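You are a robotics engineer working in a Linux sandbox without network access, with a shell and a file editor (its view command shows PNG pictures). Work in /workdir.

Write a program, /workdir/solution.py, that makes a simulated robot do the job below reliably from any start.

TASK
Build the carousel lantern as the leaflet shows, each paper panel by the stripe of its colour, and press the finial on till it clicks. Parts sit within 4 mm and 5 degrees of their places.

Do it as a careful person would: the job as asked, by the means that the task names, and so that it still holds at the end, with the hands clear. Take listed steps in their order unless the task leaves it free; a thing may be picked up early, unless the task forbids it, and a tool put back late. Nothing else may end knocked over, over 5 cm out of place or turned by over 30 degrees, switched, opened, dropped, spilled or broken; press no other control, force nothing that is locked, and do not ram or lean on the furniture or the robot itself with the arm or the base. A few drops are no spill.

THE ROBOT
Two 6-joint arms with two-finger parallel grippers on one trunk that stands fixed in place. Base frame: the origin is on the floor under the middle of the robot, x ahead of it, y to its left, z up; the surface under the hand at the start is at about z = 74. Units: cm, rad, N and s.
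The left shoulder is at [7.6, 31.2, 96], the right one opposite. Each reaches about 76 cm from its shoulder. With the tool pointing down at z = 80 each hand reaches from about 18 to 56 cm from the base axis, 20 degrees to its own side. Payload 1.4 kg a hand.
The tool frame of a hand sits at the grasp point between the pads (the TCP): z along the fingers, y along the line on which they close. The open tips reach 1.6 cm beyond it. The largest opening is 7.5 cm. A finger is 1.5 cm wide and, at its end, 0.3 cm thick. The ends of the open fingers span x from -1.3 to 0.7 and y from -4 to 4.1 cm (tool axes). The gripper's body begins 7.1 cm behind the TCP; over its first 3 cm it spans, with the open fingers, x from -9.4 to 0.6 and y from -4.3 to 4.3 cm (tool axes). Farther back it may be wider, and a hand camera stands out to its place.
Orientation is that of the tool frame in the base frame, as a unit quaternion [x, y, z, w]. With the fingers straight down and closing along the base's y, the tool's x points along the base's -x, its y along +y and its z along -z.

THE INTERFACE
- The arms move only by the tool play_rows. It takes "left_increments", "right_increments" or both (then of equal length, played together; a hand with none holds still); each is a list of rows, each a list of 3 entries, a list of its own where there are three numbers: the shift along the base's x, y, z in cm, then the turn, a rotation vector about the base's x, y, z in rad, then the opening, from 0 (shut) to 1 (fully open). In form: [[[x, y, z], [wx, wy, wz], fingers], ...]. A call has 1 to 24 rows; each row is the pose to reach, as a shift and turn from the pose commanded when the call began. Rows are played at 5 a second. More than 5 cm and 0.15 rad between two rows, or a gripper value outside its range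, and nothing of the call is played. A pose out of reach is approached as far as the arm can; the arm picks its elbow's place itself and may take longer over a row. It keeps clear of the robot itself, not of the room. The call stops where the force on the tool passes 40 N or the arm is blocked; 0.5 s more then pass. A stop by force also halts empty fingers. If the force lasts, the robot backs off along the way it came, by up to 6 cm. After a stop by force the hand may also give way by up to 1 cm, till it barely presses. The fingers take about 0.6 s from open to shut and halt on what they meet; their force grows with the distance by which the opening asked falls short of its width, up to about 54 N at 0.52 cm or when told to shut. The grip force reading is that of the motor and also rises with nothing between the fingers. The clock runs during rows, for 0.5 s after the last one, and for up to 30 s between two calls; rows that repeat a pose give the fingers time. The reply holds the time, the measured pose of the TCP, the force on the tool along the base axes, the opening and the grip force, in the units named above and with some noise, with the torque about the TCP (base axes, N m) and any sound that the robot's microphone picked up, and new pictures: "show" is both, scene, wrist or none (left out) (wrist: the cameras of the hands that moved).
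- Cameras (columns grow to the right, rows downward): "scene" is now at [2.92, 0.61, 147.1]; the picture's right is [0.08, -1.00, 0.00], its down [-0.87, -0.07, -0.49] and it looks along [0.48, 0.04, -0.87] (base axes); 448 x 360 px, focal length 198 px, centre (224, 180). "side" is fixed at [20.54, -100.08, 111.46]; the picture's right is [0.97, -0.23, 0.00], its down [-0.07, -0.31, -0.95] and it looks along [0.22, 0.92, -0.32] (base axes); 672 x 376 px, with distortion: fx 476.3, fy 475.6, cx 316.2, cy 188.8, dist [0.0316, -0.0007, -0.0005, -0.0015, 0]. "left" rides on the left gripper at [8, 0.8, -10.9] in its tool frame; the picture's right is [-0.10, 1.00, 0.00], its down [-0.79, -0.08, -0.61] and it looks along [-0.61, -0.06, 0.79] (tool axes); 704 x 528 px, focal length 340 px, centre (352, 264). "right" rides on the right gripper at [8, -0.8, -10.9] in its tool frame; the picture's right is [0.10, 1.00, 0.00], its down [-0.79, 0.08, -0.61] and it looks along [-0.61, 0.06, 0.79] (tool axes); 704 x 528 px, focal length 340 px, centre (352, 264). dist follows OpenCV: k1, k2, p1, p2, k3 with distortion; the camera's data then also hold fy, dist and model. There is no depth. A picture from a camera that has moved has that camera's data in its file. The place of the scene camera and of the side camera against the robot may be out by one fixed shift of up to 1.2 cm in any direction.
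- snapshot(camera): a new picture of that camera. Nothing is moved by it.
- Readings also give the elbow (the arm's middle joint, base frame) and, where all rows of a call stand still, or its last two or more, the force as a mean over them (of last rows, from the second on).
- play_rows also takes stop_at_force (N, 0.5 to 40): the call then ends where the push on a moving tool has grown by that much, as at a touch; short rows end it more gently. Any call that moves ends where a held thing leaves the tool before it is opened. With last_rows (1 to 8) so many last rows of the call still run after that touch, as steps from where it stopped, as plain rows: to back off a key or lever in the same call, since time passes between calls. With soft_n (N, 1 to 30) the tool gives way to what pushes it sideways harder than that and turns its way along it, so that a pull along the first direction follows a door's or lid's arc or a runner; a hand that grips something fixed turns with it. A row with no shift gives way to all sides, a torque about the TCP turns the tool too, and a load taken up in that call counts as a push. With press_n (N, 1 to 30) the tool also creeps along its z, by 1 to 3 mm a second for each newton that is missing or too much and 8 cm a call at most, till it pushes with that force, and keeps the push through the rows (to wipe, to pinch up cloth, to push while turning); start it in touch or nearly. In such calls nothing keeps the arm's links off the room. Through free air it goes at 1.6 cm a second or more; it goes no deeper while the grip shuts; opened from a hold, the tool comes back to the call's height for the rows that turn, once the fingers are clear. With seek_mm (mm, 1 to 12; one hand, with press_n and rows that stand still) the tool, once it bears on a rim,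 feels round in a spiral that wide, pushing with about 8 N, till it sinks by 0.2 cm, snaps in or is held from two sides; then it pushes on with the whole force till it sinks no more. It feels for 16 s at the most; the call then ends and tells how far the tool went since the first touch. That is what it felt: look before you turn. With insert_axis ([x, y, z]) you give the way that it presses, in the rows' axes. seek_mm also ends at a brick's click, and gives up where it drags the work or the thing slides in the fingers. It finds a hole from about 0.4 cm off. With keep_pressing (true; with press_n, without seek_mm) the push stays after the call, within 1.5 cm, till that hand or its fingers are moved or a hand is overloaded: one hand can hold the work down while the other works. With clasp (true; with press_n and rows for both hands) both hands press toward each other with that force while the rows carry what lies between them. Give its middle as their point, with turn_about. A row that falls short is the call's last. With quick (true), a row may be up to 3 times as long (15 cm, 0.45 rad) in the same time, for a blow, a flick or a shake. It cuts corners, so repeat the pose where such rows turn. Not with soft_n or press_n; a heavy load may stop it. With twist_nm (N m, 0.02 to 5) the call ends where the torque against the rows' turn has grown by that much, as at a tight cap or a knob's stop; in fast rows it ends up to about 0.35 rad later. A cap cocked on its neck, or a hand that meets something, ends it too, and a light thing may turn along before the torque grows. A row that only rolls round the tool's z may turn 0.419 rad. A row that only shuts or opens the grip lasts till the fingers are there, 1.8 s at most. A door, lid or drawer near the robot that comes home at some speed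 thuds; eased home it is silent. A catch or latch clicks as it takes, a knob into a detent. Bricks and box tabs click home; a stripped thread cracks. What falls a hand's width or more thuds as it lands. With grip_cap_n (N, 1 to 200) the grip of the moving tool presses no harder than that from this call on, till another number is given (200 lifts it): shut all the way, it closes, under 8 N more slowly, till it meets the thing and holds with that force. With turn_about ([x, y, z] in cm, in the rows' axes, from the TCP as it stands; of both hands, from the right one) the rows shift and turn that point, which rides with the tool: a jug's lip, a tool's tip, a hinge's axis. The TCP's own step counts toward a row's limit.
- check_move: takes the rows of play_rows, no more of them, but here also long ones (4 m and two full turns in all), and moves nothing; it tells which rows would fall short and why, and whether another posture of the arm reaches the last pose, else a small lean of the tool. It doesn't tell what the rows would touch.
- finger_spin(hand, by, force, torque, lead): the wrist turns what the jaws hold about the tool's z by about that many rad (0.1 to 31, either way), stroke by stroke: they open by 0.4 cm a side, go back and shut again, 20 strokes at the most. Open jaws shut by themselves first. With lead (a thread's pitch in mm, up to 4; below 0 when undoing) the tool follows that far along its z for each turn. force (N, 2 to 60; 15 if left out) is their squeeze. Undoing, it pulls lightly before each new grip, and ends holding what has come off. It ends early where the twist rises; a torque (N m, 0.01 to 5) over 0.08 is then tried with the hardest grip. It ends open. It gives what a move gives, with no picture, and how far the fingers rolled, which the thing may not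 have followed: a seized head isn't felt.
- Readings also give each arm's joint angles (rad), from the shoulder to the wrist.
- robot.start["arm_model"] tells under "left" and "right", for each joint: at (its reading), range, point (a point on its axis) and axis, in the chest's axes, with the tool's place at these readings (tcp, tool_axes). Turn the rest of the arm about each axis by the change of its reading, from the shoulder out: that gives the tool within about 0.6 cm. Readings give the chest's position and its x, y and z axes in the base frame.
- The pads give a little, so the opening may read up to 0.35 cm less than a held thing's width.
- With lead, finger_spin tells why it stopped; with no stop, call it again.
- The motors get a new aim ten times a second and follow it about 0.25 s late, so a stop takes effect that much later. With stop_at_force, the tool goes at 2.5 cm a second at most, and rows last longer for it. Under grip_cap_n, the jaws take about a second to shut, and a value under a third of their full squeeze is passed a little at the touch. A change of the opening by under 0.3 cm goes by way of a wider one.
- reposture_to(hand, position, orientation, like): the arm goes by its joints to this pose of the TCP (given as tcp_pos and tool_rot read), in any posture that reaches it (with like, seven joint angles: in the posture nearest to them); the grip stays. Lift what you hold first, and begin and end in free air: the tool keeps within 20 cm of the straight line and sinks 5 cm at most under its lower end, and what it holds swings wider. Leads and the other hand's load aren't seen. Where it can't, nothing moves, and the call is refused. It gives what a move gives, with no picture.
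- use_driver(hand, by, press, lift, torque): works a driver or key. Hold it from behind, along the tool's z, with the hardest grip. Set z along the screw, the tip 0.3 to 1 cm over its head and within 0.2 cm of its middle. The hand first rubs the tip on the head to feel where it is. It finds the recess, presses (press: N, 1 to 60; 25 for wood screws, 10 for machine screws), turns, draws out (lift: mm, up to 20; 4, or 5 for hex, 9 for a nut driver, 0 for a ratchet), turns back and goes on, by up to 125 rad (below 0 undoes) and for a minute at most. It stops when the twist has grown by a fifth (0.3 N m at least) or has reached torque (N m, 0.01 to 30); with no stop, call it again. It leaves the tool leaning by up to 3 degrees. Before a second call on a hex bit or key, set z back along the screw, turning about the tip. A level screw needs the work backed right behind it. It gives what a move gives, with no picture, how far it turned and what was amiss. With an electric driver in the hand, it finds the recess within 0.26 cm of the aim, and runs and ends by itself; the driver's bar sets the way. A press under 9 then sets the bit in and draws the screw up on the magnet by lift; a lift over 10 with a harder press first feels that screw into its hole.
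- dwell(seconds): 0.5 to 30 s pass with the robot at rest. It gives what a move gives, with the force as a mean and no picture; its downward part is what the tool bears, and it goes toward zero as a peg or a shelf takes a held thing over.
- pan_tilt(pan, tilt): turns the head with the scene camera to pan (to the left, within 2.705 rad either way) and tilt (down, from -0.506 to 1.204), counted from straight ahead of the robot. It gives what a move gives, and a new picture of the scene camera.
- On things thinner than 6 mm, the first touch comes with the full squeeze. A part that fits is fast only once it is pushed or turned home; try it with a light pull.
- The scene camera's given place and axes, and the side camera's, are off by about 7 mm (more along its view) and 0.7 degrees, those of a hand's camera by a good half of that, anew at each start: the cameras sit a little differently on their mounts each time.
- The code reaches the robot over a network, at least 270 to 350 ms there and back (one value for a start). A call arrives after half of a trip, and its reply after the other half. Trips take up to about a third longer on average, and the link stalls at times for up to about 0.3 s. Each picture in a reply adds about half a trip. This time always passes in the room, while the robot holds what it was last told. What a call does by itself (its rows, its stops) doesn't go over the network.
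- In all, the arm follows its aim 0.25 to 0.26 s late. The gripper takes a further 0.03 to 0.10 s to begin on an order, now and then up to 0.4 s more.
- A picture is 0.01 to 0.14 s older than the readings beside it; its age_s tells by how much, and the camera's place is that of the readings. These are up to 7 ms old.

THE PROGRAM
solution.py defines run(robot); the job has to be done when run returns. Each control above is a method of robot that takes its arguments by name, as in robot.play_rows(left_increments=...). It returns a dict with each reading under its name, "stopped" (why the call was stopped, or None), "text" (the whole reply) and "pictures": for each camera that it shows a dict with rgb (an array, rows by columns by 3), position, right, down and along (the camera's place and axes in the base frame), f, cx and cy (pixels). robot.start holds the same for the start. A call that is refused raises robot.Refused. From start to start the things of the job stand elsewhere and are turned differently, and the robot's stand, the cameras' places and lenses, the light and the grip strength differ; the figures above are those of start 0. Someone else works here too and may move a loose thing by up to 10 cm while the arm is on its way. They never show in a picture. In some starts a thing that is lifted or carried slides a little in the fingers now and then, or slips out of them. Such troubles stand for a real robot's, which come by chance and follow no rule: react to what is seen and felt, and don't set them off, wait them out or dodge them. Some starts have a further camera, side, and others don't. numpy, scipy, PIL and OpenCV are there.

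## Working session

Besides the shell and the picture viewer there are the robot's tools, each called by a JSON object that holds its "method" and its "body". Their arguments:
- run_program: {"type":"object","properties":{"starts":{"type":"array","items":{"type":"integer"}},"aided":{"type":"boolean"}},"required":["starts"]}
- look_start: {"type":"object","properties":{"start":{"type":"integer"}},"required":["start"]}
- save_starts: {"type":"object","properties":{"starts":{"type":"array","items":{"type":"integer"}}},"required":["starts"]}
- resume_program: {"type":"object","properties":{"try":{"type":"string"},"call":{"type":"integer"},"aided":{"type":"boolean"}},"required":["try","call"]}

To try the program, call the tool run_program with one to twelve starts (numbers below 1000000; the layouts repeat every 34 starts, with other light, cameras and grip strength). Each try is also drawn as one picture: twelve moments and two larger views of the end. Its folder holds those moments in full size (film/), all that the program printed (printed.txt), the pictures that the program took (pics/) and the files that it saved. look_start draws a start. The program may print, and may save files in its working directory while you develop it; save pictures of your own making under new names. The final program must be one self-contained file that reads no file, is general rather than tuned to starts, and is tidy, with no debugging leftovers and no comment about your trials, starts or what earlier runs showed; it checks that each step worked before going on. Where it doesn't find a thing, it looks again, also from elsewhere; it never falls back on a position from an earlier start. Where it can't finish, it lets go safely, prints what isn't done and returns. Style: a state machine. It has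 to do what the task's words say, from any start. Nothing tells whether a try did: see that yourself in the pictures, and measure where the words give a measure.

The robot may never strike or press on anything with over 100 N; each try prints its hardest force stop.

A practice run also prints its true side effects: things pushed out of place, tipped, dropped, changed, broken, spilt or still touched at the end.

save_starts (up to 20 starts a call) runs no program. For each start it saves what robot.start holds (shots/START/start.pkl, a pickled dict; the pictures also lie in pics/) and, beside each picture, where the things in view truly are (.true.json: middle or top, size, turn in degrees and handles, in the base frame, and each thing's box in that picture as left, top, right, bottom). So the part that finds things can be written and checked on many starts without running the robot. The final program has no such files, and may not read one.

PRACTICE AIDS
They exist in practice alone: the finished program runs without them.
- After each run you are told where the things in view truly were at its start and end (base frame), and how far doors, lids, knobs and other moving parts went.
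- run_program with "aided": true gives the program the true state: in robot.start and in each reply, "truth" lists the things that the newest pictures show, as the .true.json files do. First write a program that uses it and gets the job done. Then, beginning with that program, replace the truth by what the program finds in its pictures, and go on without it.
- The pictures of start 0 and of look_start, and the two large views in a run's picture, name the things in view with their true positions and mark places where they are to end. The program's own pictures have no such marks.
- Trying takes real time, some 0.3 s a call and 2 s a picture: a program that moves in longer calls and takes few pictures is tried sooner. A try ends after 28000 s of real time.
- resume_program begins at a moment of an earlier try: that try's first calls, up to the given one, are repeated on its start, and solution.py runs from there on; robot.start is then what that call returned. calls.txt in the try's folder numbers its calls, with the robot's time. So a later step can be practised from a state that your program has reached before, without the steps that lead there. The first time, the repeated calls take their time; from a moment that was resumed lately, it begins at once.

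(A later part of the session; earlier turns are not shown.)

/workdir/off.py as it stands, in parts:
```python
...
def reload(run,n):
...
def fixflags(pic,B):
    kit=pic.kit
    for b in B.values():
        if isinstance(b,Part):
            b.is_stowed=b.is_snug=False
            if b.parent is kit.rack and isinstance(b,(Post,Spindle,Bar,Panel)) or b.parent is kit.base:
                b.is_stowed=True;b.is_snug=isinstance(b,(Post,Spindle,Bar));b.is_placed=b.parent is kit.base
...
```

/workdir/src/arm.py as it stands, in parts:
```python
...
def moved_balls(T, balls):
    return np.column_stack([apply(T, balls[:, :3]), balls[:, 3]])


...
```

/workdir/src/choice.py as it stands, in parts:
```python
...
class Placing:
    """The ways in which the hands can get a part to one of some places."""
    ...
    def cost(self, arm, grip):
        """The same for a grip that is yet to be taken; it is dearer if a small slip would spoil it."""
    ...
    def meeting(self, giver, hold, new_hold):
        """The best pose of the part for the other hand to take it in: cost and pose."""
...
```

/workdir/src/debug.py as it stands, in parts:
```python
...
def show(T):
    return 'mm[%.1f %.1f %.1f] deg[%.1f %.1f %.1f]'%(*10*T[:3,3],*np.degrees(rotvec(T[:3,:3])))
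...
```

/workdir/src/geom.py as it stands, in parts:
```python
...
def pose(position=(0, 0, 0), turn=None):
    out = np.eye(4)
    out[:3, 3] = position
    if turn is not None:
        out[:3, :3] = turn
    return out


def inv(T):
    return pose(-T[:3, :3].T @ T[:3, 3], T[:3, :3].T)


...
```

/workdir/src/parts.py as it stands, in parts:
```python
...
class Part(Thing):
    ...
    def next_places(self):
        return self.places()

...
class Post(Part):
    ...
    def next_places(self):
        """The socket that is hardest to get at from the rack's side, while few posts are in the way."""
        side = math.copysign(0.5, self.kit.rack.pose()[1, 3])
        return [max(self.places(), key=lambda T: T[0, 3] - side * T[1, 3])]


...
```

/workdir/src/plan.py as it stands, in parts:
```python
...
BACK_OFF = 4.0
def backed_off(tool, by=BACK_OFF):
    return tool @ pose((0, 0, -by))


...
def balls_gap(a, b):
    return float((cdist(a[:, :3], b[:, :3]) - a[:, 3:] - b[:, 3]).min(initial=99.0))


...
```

```bash
cd /workdir && sed -n 1340,1392p runs/016_start25/log.txt | cut -c1-260; cat src/parts.py
```

```text
1031     see blue panel 0.84 chi 5 len 208 sh 0.19 far 1.4 mm[0.0 0.2 -0.2] deg[0.1 -0.0 -0.1]
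1031 >> SEAT blue panel mm[-1.5 1.8 0.7] deg[-0.1 0.8 0.3] 0.25 0.09 [0.  1.6 2. ]
1031 == RELEASE blue panel cpu 135.39
1037 == CHECK blue panel cpu 135.40
1037   PIC 281 left call 676
1037     see base 0.90 chi 1 len 1203 sh 0.40 far 1.2 mm[0.2 -0.4 1.0] deg[-0.1 -0.0 0.1]
1037     see blue panel 0.69 chi 0 len 364 sh 0.31 far 0.9 mm[-0.1 0.1 -1.4] deg[-0.0 0.1 -0.0]
1037   PIC 282 right call 677
1037     see base 0.88 chi 5 len 1513 sh 0.48 far 0.8 mm[0.3 -0.3 0.1] deg[0.0 -0.0 -0.1]
1037     see blue panel 0.98 chi 1 len 198 sh 0.36 far 1.0 mm[-0.0 -0.3 1.0] deg[0.4 0.1 -0.1]
1037 >> CHECK blue panel [True, True] mm[-1.9 1.1 0.3] deg[0.2 0.9 0.1]
1037 == CHOOSE blue panel cpu 135.83
1037 pick yellow panel 24.04 left
1037 == TAKE yellow panel cpu 136.60
1041   path left 3 gap 1.87 from 1.99
1047   PIC 283 left call 681
1047     see rack 0.87 chi 1 len 1238 sh 0.53 far 0.9 mm[0.4 -1.0 -0.0] deg[-0.1 -0.0 -0.0]
1050   PIC 284 left call 683
1050     see rack 0.84 chi 0 len 1431 sh 0.56 far 1.4 mm[-0.9 0.2 0.5] deg[-0.0 0.1 0.0]
1050     see yellow panel 0.86 chi 0 len 432 sh 0.94 far 0.6 mm[0.2 -0.0 -0.0] deg[0.0 1.1 0.0]
1052   PIC 285 left call 685
1052     see rack 0.85 chi 2 len 1540 sh 0.55 far 0.7 mm[0.8 0.2 0.0] deg[0.0 -0.1 -0.1]
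1052     see yellow panel 0.84 chi 4 len 457 sh 0.94 far 0.6 mm[-0.1 -0.0 -0.1] deg[0.0 -0.0 -0.1]
1055     nudge [-5.  12.2 -0.  -5.3  0.   2.6] [-6.   9.1 -7.3 -6.3  1.3  3.4] [ 9.  36.6 27.8 21.7 11.9  7.7]
1056     nudge [-3.8 -0.   0.   5.6 16.7 -0. ] [-1.9 -0.4  0.2  8.9 21.9 -1.5] [ 9.  38.7 27.8 17.2 11.9  7.2]
1056 set mm[-1.3 0.9 -0.8] deg[0.1 -1.2 0.1]
1058 grip yellow panel 0.32 49.90
1058   PIC 286 left call 689
1058     see yellow panel 0.78 chi 0 len 403 sh 0.51 far 0.7 mm[0.6 1.4 -0.2] deg[0.6 -0.4 0.3]
1061   PIC 287 left call 691
1061     see yellow panel 0.86 chi 0 len 285 sh 0.63 far 0.5 mm[0.2 1.8 -0.4] deg[0.5 -0.1 0.1]
1061 held mm[-0.7 -0.0 -1.1] deg[-0.1 -0.1 0.1]
1061 == BRING yellow panel cpu 137.87
1061 way inf 15.04 5 slack 1.00
1061 == PASS_ON yellow panel cpu 138.21
1061   path left 3 gap 3.35 from 0.89
1067   path right 2 gap 1.74 from 4.57
1071   PIC 288 right call 696
1071     see yellow panel 0.76 chi 1 len 948 sh 0.69 far 1.4 mm[-2.0 -2.6 1.0] deg[-1.2 0.1 -0.1]
1071   PIC 289 left call 697
1071     see yellow panel 0.75 chi 3 len 286 sh 0.62 far 0.8 mm[0.2 1.0 0.1] deg[0.2 0.0 -0.0]
1074   path right None gap 1.25 from 3.09
1074 TROUBLE Trouble('the right arm finds no way')
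1074 == RECOVER yellow panel cpu 145.56
1074 == BRING yellow panel cpu 145.56
1074 way inf inf 1 slack 1.00
1074 == SET_DOWN yellow panel cpu 145.96
1087 NOTE call 702 play_rows ['heard: thud'] None
1087 == CHOOSE yellow panel cpu 146.09
1087 == FIND yellow panel cpu 146.09
1087 find yellow panel [34.3 -4.5 95.5]
1087   path left 2 gap 3.58 from 2.51
1091 NOTE call 704 play_rows ['heard: thud'] None


# ---------------------------------------------------------------- the parts, and how they may be held

UNNOTICED = np.array([0.08, 0.08, 0.08, 0.008, 0.008, 0.008])      # how far anything may have shifted unseen
SLIDE = np.array([0.1, 0.03, 0.1, 0.006, 0.04, 0.006])             # how a part shifts between the pads (tool axes)
HOVER = 1.8                                                        # the height over a rim at which a part arrives
SNUG = np.array([0.03, 0.03, 0.01, 0.003, 0.003, 0.02])            # the play of a tenon in its hole
WORKPLACE = np.array([44.0, 0.0, TABLE_Z])                         # the middle of what the hands reach


@contextlib.contextmanager
def supposing(thing, T, is_placed=False):
    """For a while the thing counts as standing at this pose."""
    before = thing.parent, thing.local, thing.is_placed
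    thing.parent, thing.local, thing.is_placed = None, T, is_placed
    try:
        yield
    finally:
        thing.parent, thing.local, thing.is_placed = before


def resting(height, count=1, span=2 * math.pi, lean=0.0):
    """A way to rest on a level surface: with the origin this high, leaning so far, and turned in equal steps."""
    yaws = (np.arange(count) - (count - 1) / 2) * span / count
    return [np.array([pose(height * UP, rot_z(yaw) @ rot_y(lean)) for yaw in yaws])]


class Thing(Body):
    """Something on the table. It is searched for in steps of `step`; its height and tilt vary by `wobble`."""

    proof = GOOD_FIT            # how well its outline has to fit where it is first found
    headings, rolls = 1, 1      # the ways to lie that look alike
    is_small = False            # it is easily mistaken, so it has to be found from near by and from two sides
    trust = 1.0                 # the weight of what its outline tells
    on_edge = (0.4, 0.22)       # how it is raised and tilted on uneven ground
    floors = ()                 # what it may stand on, and so does not count as hiding its foot

    def __init__(self, kit, name, shape, rests, step, wobble=(0.003, 1e-4)):
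        super().__init__(kit.world, name, shape)
        self.kit, self.rests, self.step, self.wobble = kit, rests, step, wobble
        self.balls = shape_balls(shape)
        self.is_stowed = False      # it stands in a hole or a slot, and moves only with its parent
        self.is_missed = False      # it has to be looked for before it is used
        self.is_placed, self.last_seen = False, None
        self.home = None            # where a hand has taken it from
        self.hint = None            # the cost and the direction of a first view that a second one has to bear out
        self.slid = HERE            # how far the robot has slid it

    def all_balls(self, T):
        """Balls that fill the thing and its riders when it has this pose."""
        return np.vstack([moved_balls(T @ local, member.balls) for member, local in self.family()])

    def forget(self):
        """It is not where it was thought to be."""
        self.last_seen = self.last_seen if self.hint else self.pose()[:3, 3]
        self.parent, self.local, self.hint, self.is_stowed, self.is_snug = None, None, None, False, False

    def middle(self, T=None):
        return apply(self.pose() if T is None else T, self.balls[:, :3].mean(0))

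    def lookalikes(self, T):
        """The poses that colours alone do not tell from this one."""
        if tilt_of(T) < 1.0:
            return [T]
        middle = pose(self.middle(T))
        return [middle @ pose(turn=rot_z(2 * math.pi * k / self.headings)) @ inv(middle) @ T @ pose(turn=rot_z(n * QUARTER))
                for k in range(self.headings) for n in range(self.rolls)]

    def merit(self, sighting):
        """More than 0 where a sighting shows this thing."""
        return sighting.found - self.proof if sighting.found > self.proof and sighting.colour() > 0.25 else 0.0

    def on_the_level(self, shift, turn, wobble):
        """The covariance of a move over the surface that the thing stands on."""
        return self.spread((shift, shift, wobble[0], wobble[1], wobble[1], turn), pose(self.pose()[:3, 3]))

    def leeway(self):
        """Covariances of how it may have moved since it was last seen: as a rule, and at worst."""
        return self.on_the_level(0.08, 0.008, (0.003, 1e-4)), self.on_the_level(1.2, 0.1, self.wobble)

    def is_sure(self):
        base = self.kit.base
        return (self.is_known() and base.is_known() and self.hint is None
                and np.trace(self.world.doubt(base, self)[:3, :3]) < 0.45 ** 2)


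class Grip:
    """A tool pose in a part's frame that puts the pads, this far beyond the TCP, on a point."""

    def __init__(self, point, yaw, pitch, depth, cost=0.0, roll=0):
        R = down(yaw * DEGREE, pitch * DEGREE, roll * DEGREE)
        self.pose, self.cost = pose(np.array(point, float) - depth * R[:, 2], R), cost + abs(roll) / 6


class Part(Thing):
    """A piece of the lantern. Its `tips` go `entry` deep into its place; it is lifted by `lift` to come free."""

    sides, width, spare, force = 24, 1.0, 2.4, 54
    lift, entry, tips = 2.0, 1.0, [(0.0, 0.0, 0.0)]
    aim = (0.08, 0.08, 0.2, 0.03, 0.03, 0.3)      # how well it is lined up over its place
    play, bite = 0.35, 0.27                       # it is in with its tips within this play, and this deep
    glide = 0.3                                   # it may be let go this high, and slides home by itself
    ways_in = ("plain", "stir")
    fits_snugly, has_flanks = False, True

    def __init__(self, kit, name, shape, rests, step=0.8, wobble=(0.03, 0.005)):
        super().__init__(kit, name, shape, rests, step, wobble)
        self.turns = [pose(turn=rot_z(2 * math.pi * k / self.sides)) for k in range(self.sides)]
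        self.mouth = pose(np.mean(self.tips, 0))
        self.bad_holds = []
        body = Solids([(shape, HERE)])
        hand = kit.rig.arms[0].hand_balls(self.width + self.spare)
        self.grips = [g for g in self.ways_to_hold() if body.gap(moved_balls(g.pose, hand)) > 0.25]

    def ways_to_hold(self):
        raise NotImplementedError

    def places(self):
        """The poses in which the part may end."""
        raise NotImplementedError

    def next_places(self):
        return self.places()

    def bearers(self):
        """The things to be measured when the part goes to its place."""
        return [self.kit.base]

    def rise(self):
        """How far it has to be lifted to come free."""
        return max(self.lift, self.entry + 1.0) if self.parent is self.kit.base else self.lift

    def heights(self, slack):
        """How high over its place it is let go and is brought in; with slack (up to 1) the two are nearer together."""
        return slack * self.glide, self.entry + HOVER * (1.0 - slack / 2)

    def awkwardness(self, tool):
        """A cost for putting it in with the tool in this pose."""
        return 0.0

    def squared(self, hold):
        """What becomes of a hold when the pads have centred the part and turned it square to themselves."""
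        across = hold[:3, 1] * [1.0, 1.0, 0.0]
        across = unit(across if self.sides > 4 else across * (np.abs(across) == np.abs(across).max()))
        R, pads = rot(np.cross(hold[:3, 1], across)) @ hold[:3, :3], apply(hold, UP)
        return pose(pads - (pads @ across) * across - R[:, 2], R)

    def come_square(self, arm):
        """Takes in that the part lies flat between the pads of the hand that holds it."""
        hold = self.squared(inv(self.local))
        pads = pose(apply(hold, UP), np.array([np.cross(hold[:3, 1], UP), hold[:3, 1], UP]).T)
        A = adjoint(inv(pads))
        firmness = np.square([0.0, 1 / 0.06, 0.0, self.has_flanks / 0.012, 0.0, (self.sides <= 4) / 0.012])
        self.world.measure(arm, self, inv(hold), (A.T * firmness) @ A, np.zeros(6))

    def regain(self, picture):
        """Searches a picture for the held part, over all the ways in which it may have slid between the pads."""
        local, pads, sightings = self.local, pose(UP), []
        steps = (0.0, -0.6, 0.6, -1.2, 1.2)
        for x, z, turn in itertools.product(steps, steps, (0.0, -0.2, 0.2)):
            self.local = pads @ pose((x, 0.0, z), rot_y(turn)) @ inv(pads) @ local
            sightings.append(Sighting(picture, self, self.spread(2.2 * SLIDE, self.parent.tool)))
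        self.local = local
        best = max(sightings, key=lambda sighting: sighting.is_telling and sighting.matched * sighting.found)
        log('    regain', self.name, best.found, best.is_telling and best.matched, sightings[0].found, sightings.index(best))  #D
        if not best.is_telling or best.found < (0.75 if picture.camera is self.parent.camera else 0.55):
            return False
        self.world.loosen(self, 8 * SLIDE, self.parent.tool)
        best.take_in(False)
        return True

    def vagueness(self):
        """How unsure it is where the tips are over the base: the largest level deviation, and its bearing."""
        doubt = self.world.doubt(self.kit.base, self)
        levers = [self.pose()[:2, :3] @ np.hstack([np.eye(3), -hat(np.array(tip))]) for tip in self.tips]
        sizes, ways = np.linalg.eigh(np.mean([lever @ doubt @ lever.T for lever in levers], 0))
        return math.sqrt(sizes[1]), math.atan2(ways[1, 1], ways[0, 1])

    def nearest_place(self, goal):
        """The end pose, as now known, that is most like this one."""
        place = min(self.places(), key=lambda T: distance(T, goal))
        if self.sides > 4:
            return place @ pose(turn=rot_z(yaw_of(inv(place) @ goal)))
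        return min((place @ turn for turn in self.turns), key=lambda T: angle(T, goal))

    def is_like(self, T):
        """Whether it has about this pose."""
        return (np.linalg.norm(self.middle(T) - self.middle()) < 2.0
                and min(angle(T @ turn, self.pose()) for turn in self.turns) < 0.45)

    def over(self, goal):
        """How far the tips are from where they belong: the most that one is off to the side, and too high."""
        miss = apply(inv(goal) @ self.pose(), self.tips) - self.tips
        return float(np.hypot(miss[:, 0], miss[:, 1]).max()), float(miss[:, 2].max())

    def is_in(self, goal):
        aside, height = self.over(goal)
        return aside < self.play and height < self.entry - self.bite

    def is_right(self):
        """Whether it sits in its place, with a margin to what is asked."""
        goal = self.nearest_place(self.pose())
        return (max(distance(goal, self.pose()), np.linalg.norm(self.middle(goal) - self.middle())) < 0.33
                and angle(goal, self.pose()) < 4.5 * DEGREE)

    def leeway(self):
        unnoticed = self.spread(UNNOTICED)
        if isinstance(self.parent, Arm):
            slide = self.spread(SLIDE, self.parent.tool)
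            return slide + 0.1 * unnoticed, 30 * slide
        if self.is_stowed:
            return (0.1 * unnoticed, 0 * unnoticed) if self.is_snug else (unnoticed, 9 * unnoticed)
        return unnoticed, self.on_the_level(1.0, 0.1, self.on_edge)


class Light(Part):
    sides, width, spare, force, entry = 36, 3.6, 2.0, 30, WELL_DEPTH
    proof, is_small, trust = 0.76, True, 0.3
    aim = (0.08, 0.08, 0.2, 0.04, 0.04, 0.3)

    def ways_to_hold(self):
        return [Grip((0.005 * pitch, 0, 1.25 + 0.004 * abs(pitch)), 0, pitch, 1.2, abs(pitch - 20) / 20 + 2 * (pitch > 50), roll)
                for pitch in (-30, -15, 0, 15, 28, 38, 46, 52) for roll in (0, -9, 9, -17, 17)]

    def places(self):
        wells = [self.kit.base.pose() @ pose((0, y, -WELL_DEPTH)) for y in (-WELL, WELL)]
        taken = [light.pose() for light in self.kit.lights if light.is_placed and light is not self]
        return [well for well in wells if all(distance(well, T) > 2.5 for T in taken)]

    def is_entering(self):
        """Whether it is held so near to a well that the well's rim may be taken for its own."""
        return isinstance(self.parent, Arm) and min(distance(well, self.pose()) for well in self.places()) < self.entry + 1.0
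< truncated lines 287-288 >
        near, far = super().leeway()
        return near, far * (not self.is_entering())

    def regain(self, picture):
        return not self.is_entering() and super().regain(picture)


class Spindle(Part):
    width, lift, entry, tips = 1.6, TENON + 1.0, TENON, [(0.0, 0.0, -TENON)]
    ways_in, fits_snugly = ("stir",), True
    headings, is_small = 2, True

    def ways_to_hold(self):
        return [Grip((0, 0, 1.9), 0, pitch, 0.6, abs(pitch - 28) / 20) for pitch in (-30, -15, 15, 28, 38, 46, 78)]

    def places(self):
        return [self.kit.base.pose()]


class Carousel(Part):
    width, lift, entry, tips = 1.4, 4.5, 1.5, [(0.0, 0.0, -1.5)]

    def ways_to_hold(self):
        return [Grip((0, 0, 1.3), 0, pitch, 0.9, abs(pitch - 15) / 20) for pitch in (0, 15, 28, 38, 46)]

    def places(self):
        return [pose(apply(self.kit.spindle.pose(), SPINDLE_HEIGHT * UP), self.kit.base.pose()[:3, :3])]

    def bearers(self):
        return [self.kit.base, self.kit.spindle]


class Post(Part):
    sides, width, spare, lift, entry, tips = 1, 1.8, 2.0, TENON + 1.0, TENON, [(0.0, 0.0, -TENON)]
    aim = (0.08, 0.08, 0.2, 0.03, 0.03, 0.025)
    ways_in, fits_snugly, glide = ("stir", "stir", "lean"), True, 0.5
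    headings, rolls, is_small = 2, 4, True

    def ways_to_hold(self):
        return [Grip((0, 0, z), yaw, pitch, 0.3, z / 5 + abs(pitch - 28) / 25) for yaw in (0, 90, 180, 270)
                for z in (4, 6.5, 9, 11.5) for pitch in (-70, -55, -40, -20, 0, 15, 28, 40, 52, 65, 78)]

    def places(self):
        sockets = [self.kit.base.pose() @ pose(turn=rot_z(k * QUARTER)) @ pose((-SOCKET, SOCKET, 0)) for k in range(4)]
        taken = [post.pose() for post in self.kit.posts if post.is_placed and post is not self]
        return [socket for socket in sockets if all(distance(socket, T) > 2.5 for T in taken)]

    def next_places(self):
        """The socket that is hardest to get at from the rack's side, while few posts are in the way."""
        side = math.copysign(0.5, self.kit.rack.pose()[1, 3])
        return [max(self.places(), key=lambda T: T[0, 3] - side * T[1, 3])]


class Panel(Part):
    sides, width, spare, lift, entry = 2, 0.35, 2.4, 3.6, POST_HEIGHT
    tips = [(0.0, -PANEL_HALF, 0.0), (0.0, PANEL_HALF, 0.0)]
    aim = (0.06, 0.08, 0.2, 0.015, 0.03, 0.008)
    ways_in, glide = ("plain", "rock", "plain", "stir"), 1.5

    def __init__(self, kit, colour):
        super().__init__(kit, colour + " panel", panel_shape(colour), resting(0.17, 24, lean=QUARTER), 1.2)
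        self.colour = colour

    def ways_to_hold(self):
        by_top = [Grip((0, y, PANEL_HEIGHT - 0.7), 90, pitch, 0.8, abs(y) / 4 + abs(pitch - 15) / 40)
                  for y in (-4.5, -2.2, 0, 2.2, 4.5) for pitch in (-45, -30, -15, 0, 15, 30, 45, 55, 65, 75)]
        by_side = [Grip((0, 0.7 - PANEL_HALF, z), 90, pitch, 0.8, 2.0) for z in (4, 7, 10) for pitch in (40, 60, 85, 115)]
        return by_top + by_side

    def awkwardness(self, tool):
        return np.square(max(0.0, 130.0 - tilt_of(tool) / DEGREE) / 7.0)

    def places(self):
        return [self.kit.base.pose() @ pose(turn=rot_z(STRIPES.index(self.colour) * QUARTER)) @ pose((SOCKET, 0, 0))]


class Frame(Part):
    sides, width, spare, lift, entry = 4, 1.8, 2.4, 2.5, 1.3
    tips = [(x, y, 0.0) for x in (-SOCKET, SOCKET) for y in (-SOCKET, SOCKET)]
    aim, play = (0.1, 0.1, 0.2, 0.015, 0.015, 0.01), 0.5

    def ways_to_hold(self):
        return [Grip((x, 0, 0.62 + 0.003 * pitch), 0, pitch, 1.25, abs(pitch - 10) / 20)
                for x in (-3.1, 2.4) for pitch in (0, 12, 24, 36)]

    def places(self):
        return [self.kit.base.pose() @ pose((0, 0, POST_HEIGHT))]


class Finial(Part):
    width, spare, entry, glide, bite, has_flanks = 2.8, 2.0, 1.0, 0.0, 0.2, False
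    headings, is_small, on_edge, trust = 12, True, (0.35, 0.03), 0.5

    def merit(self, sighting):
        return sighting.found and 0.5 * (sighting.found + sighting.outline.stands_out() - 1.12 - 0.1 * tilt_of(self.pose()))

    def ways_to_hold(self):
        return [Grip((0, 0, 2.05), 0, pitch, depth, abs(pitch - 10) / 20 + 6.0 * (depth - 0.8))
                for pitch in range(-105, 121, 15) for depth in (0.8, 1.25)]

    def places(self):
        return [self.kit.frame.pose() @ pose((0, 0, FRAME_THICKNESS))]

    def bearers(self):
        return [self.kit.base, self.kit.frame]


class Bar(Part):
    """The rack's bar, which holds the posts and serves as a handle."""

    sides, width, spare, lift = 2, 3.2, 2.0, 0.0

    def ways_to_hold(self):
        return [Grip((x, 0, 1.35), 0, pitch, 0.9, abs(pitch - 20) / 20)
                for x in (-9.5, -5.8, 0, 5.8, 9.5) for pitch in (0, 15, 28, 40)]


class Kit:
    """All things on the table, and the search for them in a picture."""

    def __init__(self, rig):
        self.rig, self.world = rig, rig.world
        self.trunk = Body(self.world, "trunk", trunk_shape())
        self.world.put(self.trunk, HERE, np.zeros(6))
        self.table = Thing(self, "table", table_shape(), resting(0.0, 5, 0.25), 2.0)
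        self.table.proof = FAIR_FIT
        self.leaflet = Thing(self, "leaflet", leaflet_shape(), resting(0.0, 9, 0.9, 0.49), 2.0, (0.3, 0.02))
        self.base = Thing(self, "base", base_shape(), resting(BASE_TOP - TABLE_Z, 36), 1.5)
        self.rack = Thing(self, "rack", rack_shape(), resting(BOARD_TOP - TABLE_Z, 36), 1.5)
        self.tray = Thing(self, "tray", tray_shape(), resting(BOARD_TOP - TABLE_Z, 9, 1.2), 1.5)
        self.lights = [Light(self, "tea light %d" % k, light_shape(), resting(0.0)) for k in (1, 2)]
        self.spindle = Spindle(self, "spindle", spindle_shape(), resting(0.8, 24, lean=QUARTER))
        self.carousel = Carousel(self, "carousel", carousel_shape(), resting(5.8) + resting(3.6), 1.0, (0.7, 0.06))
        self.posts = [Post(self, "post %d" % k, post_shape(), resting(0.9, 36, lean=QUARTER)) for k in (1, 2, 3, 4)]
        self.panels = [Panel(self, colour) for colour in RACK_ORDER]
        self.frame = Frame(self, "top frame", frame_shape(), resting(0.9, 12, QUARTER), 1.0, (0.4, 0.05))
        self.finial = Finial(self, "finial", finial_shape(), resting(1.4, 8, lean=QUARTER) + resting(0.0))
        self.finial.floors = (self.trunk, self.table, self.tray)
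        self.steps = [self.lights, [self.spindle], [self.carousel], self.posts, self.panels, [self.frame], [self.finial]]
        self.steps = [list(s) for s in self.steps]  #D
        self.parts = [part for step in self.steps for part in step]

        self.stow(Bar(self, "rack's bar", bar_shape(), []), self.rack, pose((0, BAR_Y, 0)), 0.1 * SNUG)
        self.stow(self.spindle, self.rack, pose((*SPINDLE_AT, TENON + 0.05)), 1.3 * SNUG)
        for post, x in zip(self.posts, RACK_SLOTS):
            self.stow(post, self.rack, pose((x, BAR_Y, TENON + 0.05)), 1.3 * SNUG)
        self.stow_panels()

    def stow(self, part, parent, local, sigma, is_snug=True):
        self.world.put(part, local, sigma, parent)
        part.is_stowed, part.is_snug = True, is_snug

    def stow_panels(self):
        for panel, x in zip(self.panels, RACK_SLOTS):
            self.stow(panel, self.rack, pose((x, PANEL_Y, 0)), (0.08, 0.12, 0.02, 0.002, 0.03, 0.01), False)

    def sort_panels(self, picture):
        """Tells by their colours which panel stands in which slot of the rack."""
        slots = np.array([inv(picture.camera.pose()) @ panel.pose() for panel in self.panels])
        scores = {panel: picture.colour_score(panel.shape.spots[panel.shape.spots[:, 2] > 10], slots, 1.0)
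                  for panel in self.panels}
        self.panels[:] = max(itertools.permutations(self.panels),
                             key=lambda order: sum(scores[panel][k] for k, panel in enumerate(order)))
        log('  order', [p.colour for p in self.panels], np.array([scores[p] for p in self.panels]))  #D
        self.stow_panels()

    def fix(self, part):
        """The part is in its place for good."""
        if part.fits_snugly:
            self.stow(part, self.base, inv(self.base.pose()) @ part.nearest_place(part.pose()), SNUG)
        part.is_placed = part.is_stowed = True

    def to_do(self):
        return [part for part in self.parts if not part.is_placed]

    def next_parts(self):
        """What is left of the first step that is not done."""
        steps = [[part for part in step if not part.is_placed] for step in self.steps]
        return next((step for step in steps if step), [])

    def loose(self):
        """What stands about by itself, the big things first."""
        parts = [part for part in self.parts if not part.is_stowed and not isinstance(part.parent, Arm)]
        return [self.base, self.rack, self.tray] + parts

    def loose_near(self, point):
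        return [thing for thing in self.loose() if thing.is_known()
                and balls_gap(moved_balls(thing.pose(), thing.balls), np.array([[*point[:2], TABLE_Z, 0.0]])) < 13.0]

    def usual_place(self, thing):
        """Where a thing that has not been seen yet is looked for first."""
        board = self.rack if thing in self.lights else self.tray
        is_near_board = isinstance(thing, Part) and board.is_known()
        return (3 * board.pose()[:3, 3] + WORKPLACE) / 4 if is_near_board else WORKPLACE

    def on_the_table(self, points):
        if not self.table.is_known():
            return np.ones(len(points), bool)
        return (np.abs(apply(inv(self.table.pose()), points)[:, :2]) < TABLE_HALF).all(1)

    def grid(self, step, centre=None):
        """Points of the table within the robot's view, or near a point."""
        low, high = ((17, -75), (85, 62)) if centre is None else (centre[:2] - 13, centre[:2] + 13)
        points = np.mgrid[low[0]:high[0]:step, low[1]:high[1]:step, TABLE_Z:TABLE_Z + 1].reshape(3, -1).T
        return points[self.on_the_table(points)]

    def carriers(self, thing, points):
        """For points of the table: the height of the surface that this thing would find there, and whose it is."""
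        heights, owners = np.full(len(points), TABLE_Z), np.full(len(points), None)
        boards = [(self.tray, BOARD_HALF), (self.rack, BOARD_HALF)]
        for carrier, half in boards + [(self.base, BASE_HALF)] * (thing.home is not None):
            if isinstance(thing, Part) and carrier.is_known():
                on = (np.abs(apply(inv(carrier.pose()), points)[:, :2]) < half).all(1)
                heights[on], owners[on] = carrier.pose()[2, 3], carrier
        return heights, owners

    def resting_poses(self, thing, rest, points):
        """The poses in which a thing rests in this way at these points of the table."""
        points = np.column_stack([points[:, :2], self.carriers(thing, points)[0]])
        poses = np.tile(rest, (len(points), 1, 1))
        poses[:, :3, 3] += np.repeat(points, len(rest), 0)
        return poses

    def beside(self, thing):
        """The solids of all else that stands on the table."""
        return Solids([(b.shape, b.pose()) for b in self.world.things()
                       if not b.rides_on(thing) and b not in (self.table, self.trunk)])

    def free_spots(self, thing, step):
        """Points a little over the table and what lies on it, where there is room for a thing."""
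        points, others = self.grid(step), self.beside(thing)
        points[:, 2] = self.carriers(thing, points)[0] + 1.7
        return points[[others.gap(np.array([[*point, 0.0]])) > 1.0 for point in points]]

    def guesses(self, picture, thing, centre=None):
        """The likeliest poses of a thing by the colours in a picture, where no other thing stands; the best first."""
        others, points, found = self.beside(thing), self.grid(thing.step, centre), []

        def is_possible(T):
            balls = moved_balls(T, thing.balls)
            return not isinstance(thing, Part) or (others.gap(balls) > -0.9 and picture.frames(balls[:, :3]).all())

        for rest in thing.rests:
            some = picture.likeliest(thing, self.resting_poses(thing, rest, points), thing.step, is_possible)
            log('    guess', thing.name, [(round(s, 2), *T[:2, 3].round().tolist()) for s, T in some])  #D
            found += [(score, T) for score, T in some if score > 0.7 * some[0][0]]
        return [T for _, T in sorted(found, key=lambda guess: -guess[0])]

    def best_sighting(self, picture, thing, centre):
        """The best of all guesses by its outline: cost, pose, sighting and what the thing stands on."""
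        options = []
        guesses = [T for T in self.guesses(picture, thing, centre) if picture.overlooks(T[:3, 3]) or not thing.is_small]
        for T in itertools.chain(*map(thing.lookalikes, guesses)):
            heights, owners = self.carriers(thing, around(thing.middle(T), 1.7))
            wobble = np.maximum(thing.wobble, thing.on_edge) if np.ptp(heights) > 0.1 else thing.wobble
            with supposing(thing, T):
                sighting = Sighting(picture, thing, thing.on_the_level(thing.step, 0.12, wobble))
                merit = thing.merit(sighting)
            if merit > 0.0:
                log('      try', T[:3, 3], np.degrees(tilt_of(T)), sighting.found, merit)  #D
                options.append((0.06 * tilt_of(T) - merit, T, sighting, owners[-1]))
        return cheapest(options)

    def discover(self, picture, thing, centre=None):
        """Searches a picture for a thing and measures it; the world stays as it is if the thing is not found."""
        cost, *found = self.best_sighting(picture, thing, centre)
        if not found:
            return False
        (T, sighting, owner), hint = found, thing.hint
        before, ray = hint and thing.pose(), unit(T[:3, 3] - picture.camera.pose()[:3, 3])
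        if hint and cost > hint[0] + 0.1 * (distance(before, T) < 6.0) and not thing.is_like(picture.camera.pose() @ sighting.seen):
            return False
        self.world.put(thing, T, np.zeros(6))
        sighting.take_in(True)
        if owner in (self.rack, self.base):
            self.world.attach(thing, owner)
        if not (hint and thing.is_like(before)):
            thing.hint = (cost, ray) if thing.is_small else None
        elif ray @ hint[1] < 0.94:
            thing.hint = None
        log('    FOUND', thing.name, sighting.found, cost, thing.hint is None, show(thing.pose()))  #D
        return True

    def spot(self, picture, thing):
        """Measures a thing where it is thought to be or, if it is loose and not there, nearby."""
        if not thing.is_known():
            return self.discover(picture, thing)
        if thing.hint and self.discover(picture, thing):
            return True
        found = picture.locate(thing)
        if found is False and isinstance(thing.parent, Arm):
            return thing.regain(picture)
        if found is False and thing in self.loose() and not thing.hint:
            return self.discover(picture, thing, thing.pose()[:3, 3])
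        return found
```

```bash
cd /workdir && cat off.py src/debug.py dry.py; ls runs/016_start25 | head; ls runs/016_start25/* | wc -l
```

```text
# offline helpers: load the modules, rebuild a logged state, overlay drawing
import pickle,json,glob,sys,time,os,zlib
os.chdir('/workdir')
MODS="geom kin shapes world vision arm plan parts".split()+[m for m in "choice skills job truth".split() if os.path.exists(f"/workdir/src/{m}.py")]
for _m in MODS: exec(compile(open(f'/workdir/src/{_m}.py').read(),f'/workdir/src/{_m}.py','exec'))
exec(open('/workdir/src/debug.py').read().replace("open('log.txt','a')","sys.stdout"))
exec(open('/workdir/viz.py').read())
np.set_printoptions(precision=3,suppress=True,linewidth=170)
class Stub:
    def __init__(s,start): s.start=start
    def snapshot(s,camera): return {'pictures':{camera:s.pic},'text':''}
START0=pickle.load(open('/workdir/shots/0/start.pkl','rb'))
def rundir(run): return run if '/' in run else glob.glob('/workdir/runs/*%s_start%s'%tuple(run.split('_')))[0]
def picfile(run,n,cam):
    ns=[int(l.split()[2]) for l in open(run+'/log.txt') if ' PIC ' in l and l.split()[3]==cam]
    fs=sorted(glob.glob(f'{run}/pics/*_{cam}.png'),key=lambda f:int(f.split('/')[-1].split('_')[0]))[1+(cam=='scene'):]
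    return fs[ns.index(n)]
def reload(run,n):
    run=rundir(run);d=pickle.loads(zlib.decompress(open(f'{run}/p{n:03d}.pkl','rb').read()));st=d['state']
    rig=Rig(Stub(START0));w=rig.world;kit=Kit(rig)
    B={b.name:b for b in w.nodes if isinstance(b,Body)};B.update({a.hand:a for a in rig.arms})
    for name,par,loc,slot in st['bodies']:
        assert B[name].slots.start==slot;B[name].parent=B.get(par);B[name].local=loc
    for a,s in zip(rig.arms,st['arms']):
        for k,v in s.items(): setattr(a,k,v)
        a.held=B.get(s['held']);a.refresh()
    rig.robot.pic=dict(d['data'],rgb=d['rgb'] if d.get('rgb') is not None else cv2.imread(picfile(run,n,d['cam']))[:,:,::-1])
    pic=rig.look_from_above() if d['cam']=='scene' else rig.look(B[d['cam']])
    w.covariance=np.zeros((STATE_SIZE,STATE_SIZE));k=len(st['P']);w.covariance[:k,:k]=st['P'];pic.truth=d['truth'];pic.kit=kit;return pic,B
def fixflags(pic,B):
    kit=pic.kit
    for b in B.values():
        if isinstance(b,Part):
            b.is_stowed=b.is_snug=False
            if b.parent is kit.rack and isinstance(b,(Post,Spindle,Bar,Panel)) or b.parent is kit.base:
                b.is_stowed=True;b.is_snug=isinstance(b,(Post,Spindle,Bar));b.is_placed=b.parent is kit.base
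def shot(run,n,names,sc=.85,crop=None,loc=False):
    pic,B=reload(run,n);fixflags(pic,B)
    bs=[B[k] for k in names]
    if loc: [pic.locate(b) for b in bs]
    return overlay(pic,bs,sc,crop,f'{run} {n}')

import traceback as _tb, pickle as _pk, os as _os, time as _time, zlib as _zl
_LOG=open('log.txt','a')
_T=[0.0];_N=[0]
def log(*a):
    with np.printoptions(precision=1,suppress=True,linewidth=200):
        print('%4.0f'%_T[0],*[('%.2f'%x if isinstance(x,float) else x) for x in a],file=_LOG,flush=True)
def show(T):
    return 'mm[%.1f %.1f %.1f] deg[%.1f %.1f %.1f]'%(*10*T[:3,3],*np.degrees(rotvec(T[:3,:3])))
def dump_state(rig):
    w=rig.world
    return dict(P=w.covariance.copy(),arms=[dict(errors=a.errors.copy(),read=a.read,play=a.play,opening=a.opening,aim=a.aim,trail=a.trail.copy(),lean=a.lean,grip=a.grip,held=a.held and a.held.name) for a in rig.arms],
        bodies=[(n.name,None if n.parent is None else getattr(n.parent,'name',None) or n.parent.hand,n.local,n.slots.start) for n in w.nodes if isinstance(n,Body)])
def instrument(robot):
    class Spy:
        Refused=getattr(robot,'Refused',Exception);start=robot.start;rig=None;calls=0;truth=None
        def __getattr__(s,name):
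            def f(**k):
                s.calls+=1;r=getattr(robot,name)(**k)
                if 't' in r: _T[0]=r['t']
                if name=='check_move':
                    if 'every row' not in r['text']: log('CHECKED',r['text'][:200])
                elif name=='snapshot': s.data=r['pictures'][k['camera']];s.cam=k['camera'];s.truth=r.get('truth')
                else:
                    ex=[l for l in r['text'].split('\n') if l and not l.startswith(('stops so far','left_','right_','chest','head','t:','right joints','left joints','right joints allow','left joints allow'))]
                    if ex or r.get('stopped'): log('NOTE call',s.calls,name,ex,r.get('stopped'))
                return r
            return f
    spy=Spy();init=Picture.__init__;loc=Picture.locate
    def pinit(self,world,*a):
        init(self,world,*a);_N[0]+=1;self.n=_N[0]
        open('p%03d.pkl'%self.n,'wb').write(_zl.compress(_pk.dumps(dict(cam=spy.cam,data={k:v for k,v in spy.data.items() if k!='rgb'},state=dump_state(world.arms[0].rig),rgb=spy.data['rgb'] if spy.cam=='scene' else None,call=spy.calls,truth=spy.truth)),1))
        log('  PIC',self.n,spy.cam,'call',spy.calls)
    def ploc(self,body,*a,**k):
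        M=inv(self.camera.pose())@body.pose();f=loc(self,body,*a,**k)
        if f is not None: log('    see' if f else '    MISS',body.name,'%.2f chi %.0f len %.0f sh %.2f far %.1f'%self.last,show(inv(M)@inv(self.camera.pose())@body.pose()) if f else '')
        return f
    Picture.__init__=pinit;Picture.locate=ploc
    return spy
# dry run of the whole job with an ideal fake robot (no pictures: all is where the truth says)
import pickle,sys,os,json,time,numpy as np
sys.path.insert(0,'/workdir');os.chdir('/workdir');import tt
s=int(sys.argv[1]);st=pickle.load(open(f'shots/{s}/start.pkl','rb'));TH=tt.things(s)
os.makedirs('/tmp/dry',exist_ok=True);os.chdir('/tmp/dry')
for m in "geom kin shapes world vision arm plan parts choice skills job debug truth".split(): exec(compile(open(f'/workdir/src/{m}.py').read(),f'/workdir/src/{m}.py','exec'))
_LOG=open(f'log{s}.txt','w');FRICTION*=0;DROOP*=0;PULSE*=0;PULSE_GAIN[:]=1
W=[1];J=[None]
class R:
    start=st;Refused=ValueError
    def __init__(r): r.T={h:pose(st[h+'_tcp_pos'],Rotation.from_quat(st[h+'_tool_rot']).as_matrix()) for h in HANDS};r.o=dict(left=7.5,right=7.5);r.t=0;r.n=0;r.pics=0
    def rep(r):
        job=J[0];_T[0]=r.t
        d=dict(st,text='heard: snap' if job.part is job.kit.finial and job.holder() and job.kit.finial.over(job.kit.finial.places()[0])[1]<.2 and job.kit.finial.over(job.kit.finial.places()[0])[0]<1 else '',stopped=None,t=r.t)
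        for h,T in r.T.items():
            q=inverse(h,T);S=SIDE[h]
            d.update({h+'_contact_force':[0,0,0],h+'_tcp_pos':T[:3,3],h+'_tool_rot':Rotation.from_matrix(T[:3,:3]).as_quat(),h+'_joint angles':[-S*q[0],q[1],0,q[2],q[3],S*q[4]+np.pi/2,S*q[5]],h+'_opening':r.o[h]})
        return d
    def play_rows(r,**k):
        for h in r.T:
            rows=k.get(h+'_increments')
            if rows:
                C=r.T[h];P=C;assert len(rows)<=24
                for a,b,c in rows:
                    T=pose(C[:3,3]+a,rot(b)@C[:3,:3]);assert distance(P,T)<=5 and angle(P,T)<=.15,(distance(P,T),angle(P,T));P=T
                r.T[h]=T;r.o[h]=c*7.5 if c>0 else (r.o[h] if getattr(r,h,1)==0 else W[0]-.05);setattr(r,h,c);r.t+=.2*len(rows)+.85;r.n+=1
        return r.rep()
    def check_move(r,**k): return dict(text="")
    def pan_tilt(r,**k): return r.rep()
    def reposture_to(r,**k): return r.rep()
    def snapshot(r,camera):
        p=dict(st['pictures'][camera])
        if camera!='scene':
            C=r.T[camera]@camera_mount(camera);p.update(position=C[:3,3],right=C[:3,0],down=C[:3,1],along=C[:3,2])
        r.t+=.5;r.pics+=1;return dict(pictures={camera:p},text='')
_g=Hands.grip
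def grip(s,arm,part,hold): W[0]=part.width;return _g(s,arm,part,hold)
Hands.grip=grip
Picture.locate=lambda *a,**k:True
Kit.spot=lambda s,p,t:t.is_known()
Kit.discover=lambda *a:False
Kit.sort_panels=lambda *a:None
Thing.is_sure=lambda s:s.is_known()
_K=Kit;rob=R();job=Job.__new__(Job);J[0]=job
def mk(rig):
    global Kit;Kit=_K;return kit_from_truth(rig,TH)
Kit=mk;job.__init__(rob);t0=time.time();job.run()
L=open(f'log{s}.txt').read()
print(s,'sim %.0f calls %d pics %d cpu %.0f'%(rob.t,rob.n,rob.pics,time.time()-t0),'passes',L.count('== PASS'),'drags',L.count('dragged'),'nowatch',L.count('NO WATCH'),[l[13:110] for l in L.split('\n') if 'TROUBLE' in l][:8],flush=True)
calls.txt
film
film.png
log.txt
p001.pkl
p002.pkl
p003.pkl
p004.pkl
p005.pkl
p006.pkl
1041
```

```bash
cd /workdir && cat > t61.py <<'E'
exec(open('off.py').read())
for n in (287,289):
    pic,B=reload('016_25',n);fixflags(pic,B);kit=pic.kit;rig=kit.rig
    part=B['yellow panel'];arm=part.parent;hold=inv(part.local)
    print(n,'hold',show(hold), 'pose',show(part.pose()))
    pl=Placing(part,part.next_places())
    t=time.time()
    other=rig.other(arm)
    L=[(g.cost+pl.cost(other,g),k,j) for k,g in enumerate(part.grips) for j in range(2)]
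    L=[l for l in sorted(L) if l[0]<math.inf]
    print(len(L),time.time()-t)
    for c,k,j in L[:30]:
        nh=part.turns[j]@part.grips[k].pose
        gaps=[balls_gap(moved_balls(backed_off(hold, one), pl.hands[arm]),moved_balls(backed_off(nh, two), pl.hands[other])) for one, two in ((0.0, 0.0), (0.0, BACK_OFF), (BACK_OFF, 0.0))]
        print('%.1f'%c,show(nh),np.array(gaps), [round(pl.meeting(arm,hold,nh)[0],1) for _ in range(4)] if min(gaps)>1.15 else '')
E
export OMP_NUM_THREADS=1 OPENBLAS_NUM_THREADS=1; python t61.py
```

```text
287 hold mm[0.0 25.6 129.4] deg[119.5 -119.6 15.1] pose mm[510.7 325.6 783.0] deg[0.6 0.9 4.8]
38 0.35016393661499023
0.4 mm[-0.0 -4.0 127.9] deg[-110.4 110.4 29.6] [-3.332 -2.601 -1.082] 
0.4 mm[0.0 4.0 127.9] deg[110.4 110.4 -29.6] [-3.339 -3.198 -3.66 ] 
0.8 mm[-0.0 -5.7 126.7] deg[-100.8 100.8 41.8] [-0.832 -2.138  1.395] 
0.8 mm[0.0 5.7 126.7] deg[100.8 100.8 -41.8] [-4.699 -5.548 -4.75 ] 
0.9 mm[-0.0 -26.0 127.9] deg[-110.4 110.4 29.6] [-2.271 -2.635  0.533] 
0.9 mm[0.0 26.0 127.9] deg[110.4 110.4 -29.6] [-3.17  -2.891 -3.119] 
0.9 mm[-0.0 18.0 127.9] deg[-110.4 110.4 29.6] [-3.764 -3.4   -3.145] 
0.9 mm[-0.0 -18.0 127.9] deg[110.4 110.4 -29.6] [-2.65  -3.115 -3.667] 
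1.3 mm[-0.0 -27.7 126.7] deg[-100.8 100.8 41.8] [-0.759 -0.561  3.231] 
1.3 mm[0.0 27.7 126.7] deg[100.8 100.8 -41.8] [-5.652 -5.435 -5.162] 
1.3 mm[-0.0 16.3 126.7] deg[-100.8 100.8 41.8] [-2.029 -2.542 -0.777] 
1.3 mm[-0.0 -16.3 126.7] deg[100.8 100.8 -41.8] [-3.542 -3.899 -2.981] 
1.5 mm[-0.0 -6.6 125.6] deg[-94.2 94.2 49.0] [-0.451 -0.221  2.545] 
1.5 mm[0.0 6.6 125.6] deg[94.2 94.2 -49.0] [-4.772 -5.375 -4.401] 
1.7 mm[-0.0 41.0 127.9] deg[-110.4 110.4 29.6] [-2.947 -2.089 -3.965] 
1.7 mm[-0.0 -41.0 127.9] deg[110.4 110.4 -29.6] [-3.145 -3.464 -3.03 ] 
2.1 mm[-0.0 15.4 125.6] deg[-94.2 94.2 49.0] [-0.47  -1.69   0.461] 
2.1 mm[-0.0 -15.4 125.6] deg[94.2 94.2 -49.0] [-5.846 -5.104 -5.519] 
2.1 mm[-0.0 39.3 126.7] deg[-100.8 100.8 41.8] [-3.735 -3.518 -2.032] 
2.1 mm[-0.0 -39.3 126.7] deg[100.8 100.8 -41.8] [-3.236 -3.456 -2.282] 
2.3 mm[-0.0 -28.6 125.6] deg[-94.2 94.2 49.0] [0.58  1.258 4.327] 
2.3 mm[0.0 28.6 125.6] deg[94.2 94.2 -49.0] [-6.164 -3.62  -3.886] 
2.9 mm[-0.0 -24.1 128.7] deg[-119.3 119.3 15.7] [-3.577 -2.888 -3.608] 
2.9 mm[0.0 24.1 128.7] deg[119.3 119.3 -15.7] [-2.858 -2.976 -2.948] 
2.9 mm[-0.0 -49.0 127.9] deg[-110.4 110.4 29.6] [-0.667 -1.539  2.528] 
2.9 mm[0.0 49.0 127.9] deg[110.4 110.4 -29.6] [-4.293 -3.925 -4.561] 
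3.0 mm[-0.0 -47.1 128.7] deg[-119.3 119.3 15.7] [-3.068 -2.885 -1.459] 
3.0 mm[0.0 47.1 128.7] deg[119.3 119.3 -15.7] [-2.967 -3.563 -2.931] 
3.1 mm[-0.0 38.4 125.6] deg[-94.2 94.2 49.0] [-1.151 -2.505 -1.258] 
3.1 mm[-0.0 -38.4 125.6] deg[94.2 94.2 -49.0] [-3.711 -5.892 -3.502] 
289 hold mm[0.2 24.6 128.9] deg[120.0 -119.9 14.3] pose mm[365.1 -60.3 932.6] deg[-4.6 -24.7 -39.7]
38 0.2699000835418701
0.4 mm[-0.0 -4.0 127.9] deg[-110.4 110.4 29.6] [-3.508 -2.728 -1.41 ] 
0.4 mm[0.0 4.0 127.9] deg[110.4 110.4 -29.6] [-3.254 -3.211 -3.423] 
0.8 mm[-0.0 -5.7 126.7] deg[-100.8 100.8 41.8] [-1.106 -2.356  1.194] 
0.8 mm[0.0 5.7 126.7] deg[100.8 100.8 -41.8] [-4.928 -5.838 -4.918] 
0.9 mm[-0.0 -26.0 127.9] deg[-110.4 110.4 29.6] [-2.546 -2.375  0.214] 
0.9 mm[0.0 26.0 127.9] deg[110.4 110.4 -29.6] [-2.959 -2.802 -2.865] 
0.9 mm[-0.0 18.0 127.9] deg[-110.4 110.4 29.6] [-3.559 -3.263 -3.466] 
0.9 mm[-0.0 -18.0 127.9] deg[110.4 110.4 -29.6] [-2.803 -3.348 -3.902] 
1.3 mm[-0.0 -27.7 126.7] deg[-100.8 100.8 41.8] [-0.914 -0.725  3.067] 
1.3 mm[0.0 27.7 126.7] deg[100.8 100.8 -41.8] [-5.906 -5.383 -5.288] 
1.3 mm[-0.0 16.3 126.7] deg[-100.8 100.8 41.8] [-2.214 -2.253 -0.97 ] 
1.3 mm[-0.0 -16.3 126.7] deg[100.8 100.8 -41.8] [-3.668 -4.02  -3.244] 
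1.5 mm[-0.0 -6.6 125.6] deg[-94.2 94.2 49.0] [-0.592 -0.399  2.403] 
1.5 mm[0.0 6.6 125.6] deg[94.2 94.2 -49.0] [-4.739 -5.208 -4.134] 
1.7 mm[-0.0 41.0 127.9] deg[-110.4 110.4 29.6] [-2.871 -2.082 -3.844] 
1.7 mm[-0.0 -41.0 127.9] deg[110.4 110.4 -29.6] [-3.208 -3.254 -3.341] 
2.1 mm[-0.0 15.4 125.6] deg[-94.2 94.2 49.0] [-0.438 -1.964  0.341] 
2.1 mm[-0.0 -15.4 125.6] deg[94.2 94.2 -49.0] [-5.913 -4.961 -5.581] 
2.1 mm[-0.0 39.3 126.7] deg[-100.8 100.8 41.8] [-3.969 -3.779 -1.935] 
2.1 mm[-0.0 -39.3 126.7] deg[100.8 100.8 -41.8] [-3.296 -3.585 -2.247] 
2.3 mm[-0.0 -28.6 125.6] deg[-94.2 94.2 49.0] [0.324 1.024 4.096] 
2.3 mm[0.0 28.6 125.6] deg[94.2 94.2 -49.0] [-6.013 -3.738 -3.839] 
2.9 mm[-0.0 -24.1 128.7] deg[-119.3 119.3 15.7] [-3.406 -2.757 -3.873] 
2.9 mm[0.0 24.1 128.7] deg[119.3 119.3 -15.7] [-2.701 -2.987 -3.034] 
2.9 mm[-0.0 -49.0 127.9] deg[-110.4 110.4 29.6] [-0.739 -1.731  2.198] 
2.9 mm[0.0 49.0 127.9] deg[110.4 110.4 -29.6] [-4.523 -4.201 -4.865] 
3.1 mm[-0.0 -47.1 128.7] deg[-119.3 119.3 15.7] [-3.292 -2.915 -1.769] 
3.1 mm[0.0 47.1 128.7] deg[119.3 119.3 -15.7] [-3.141 -3.848 -2.914] 
3.1 mm[-0.0 38.4 125.6] deg[-94.2 94.2 49.0] [-1.434 -2.356 -1.417] 
3.1 mm[-0.0 -38.4 125.6] deg[94.2 94.2 -49.0] [-3.97  -5.702 -3.75 ] 
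```

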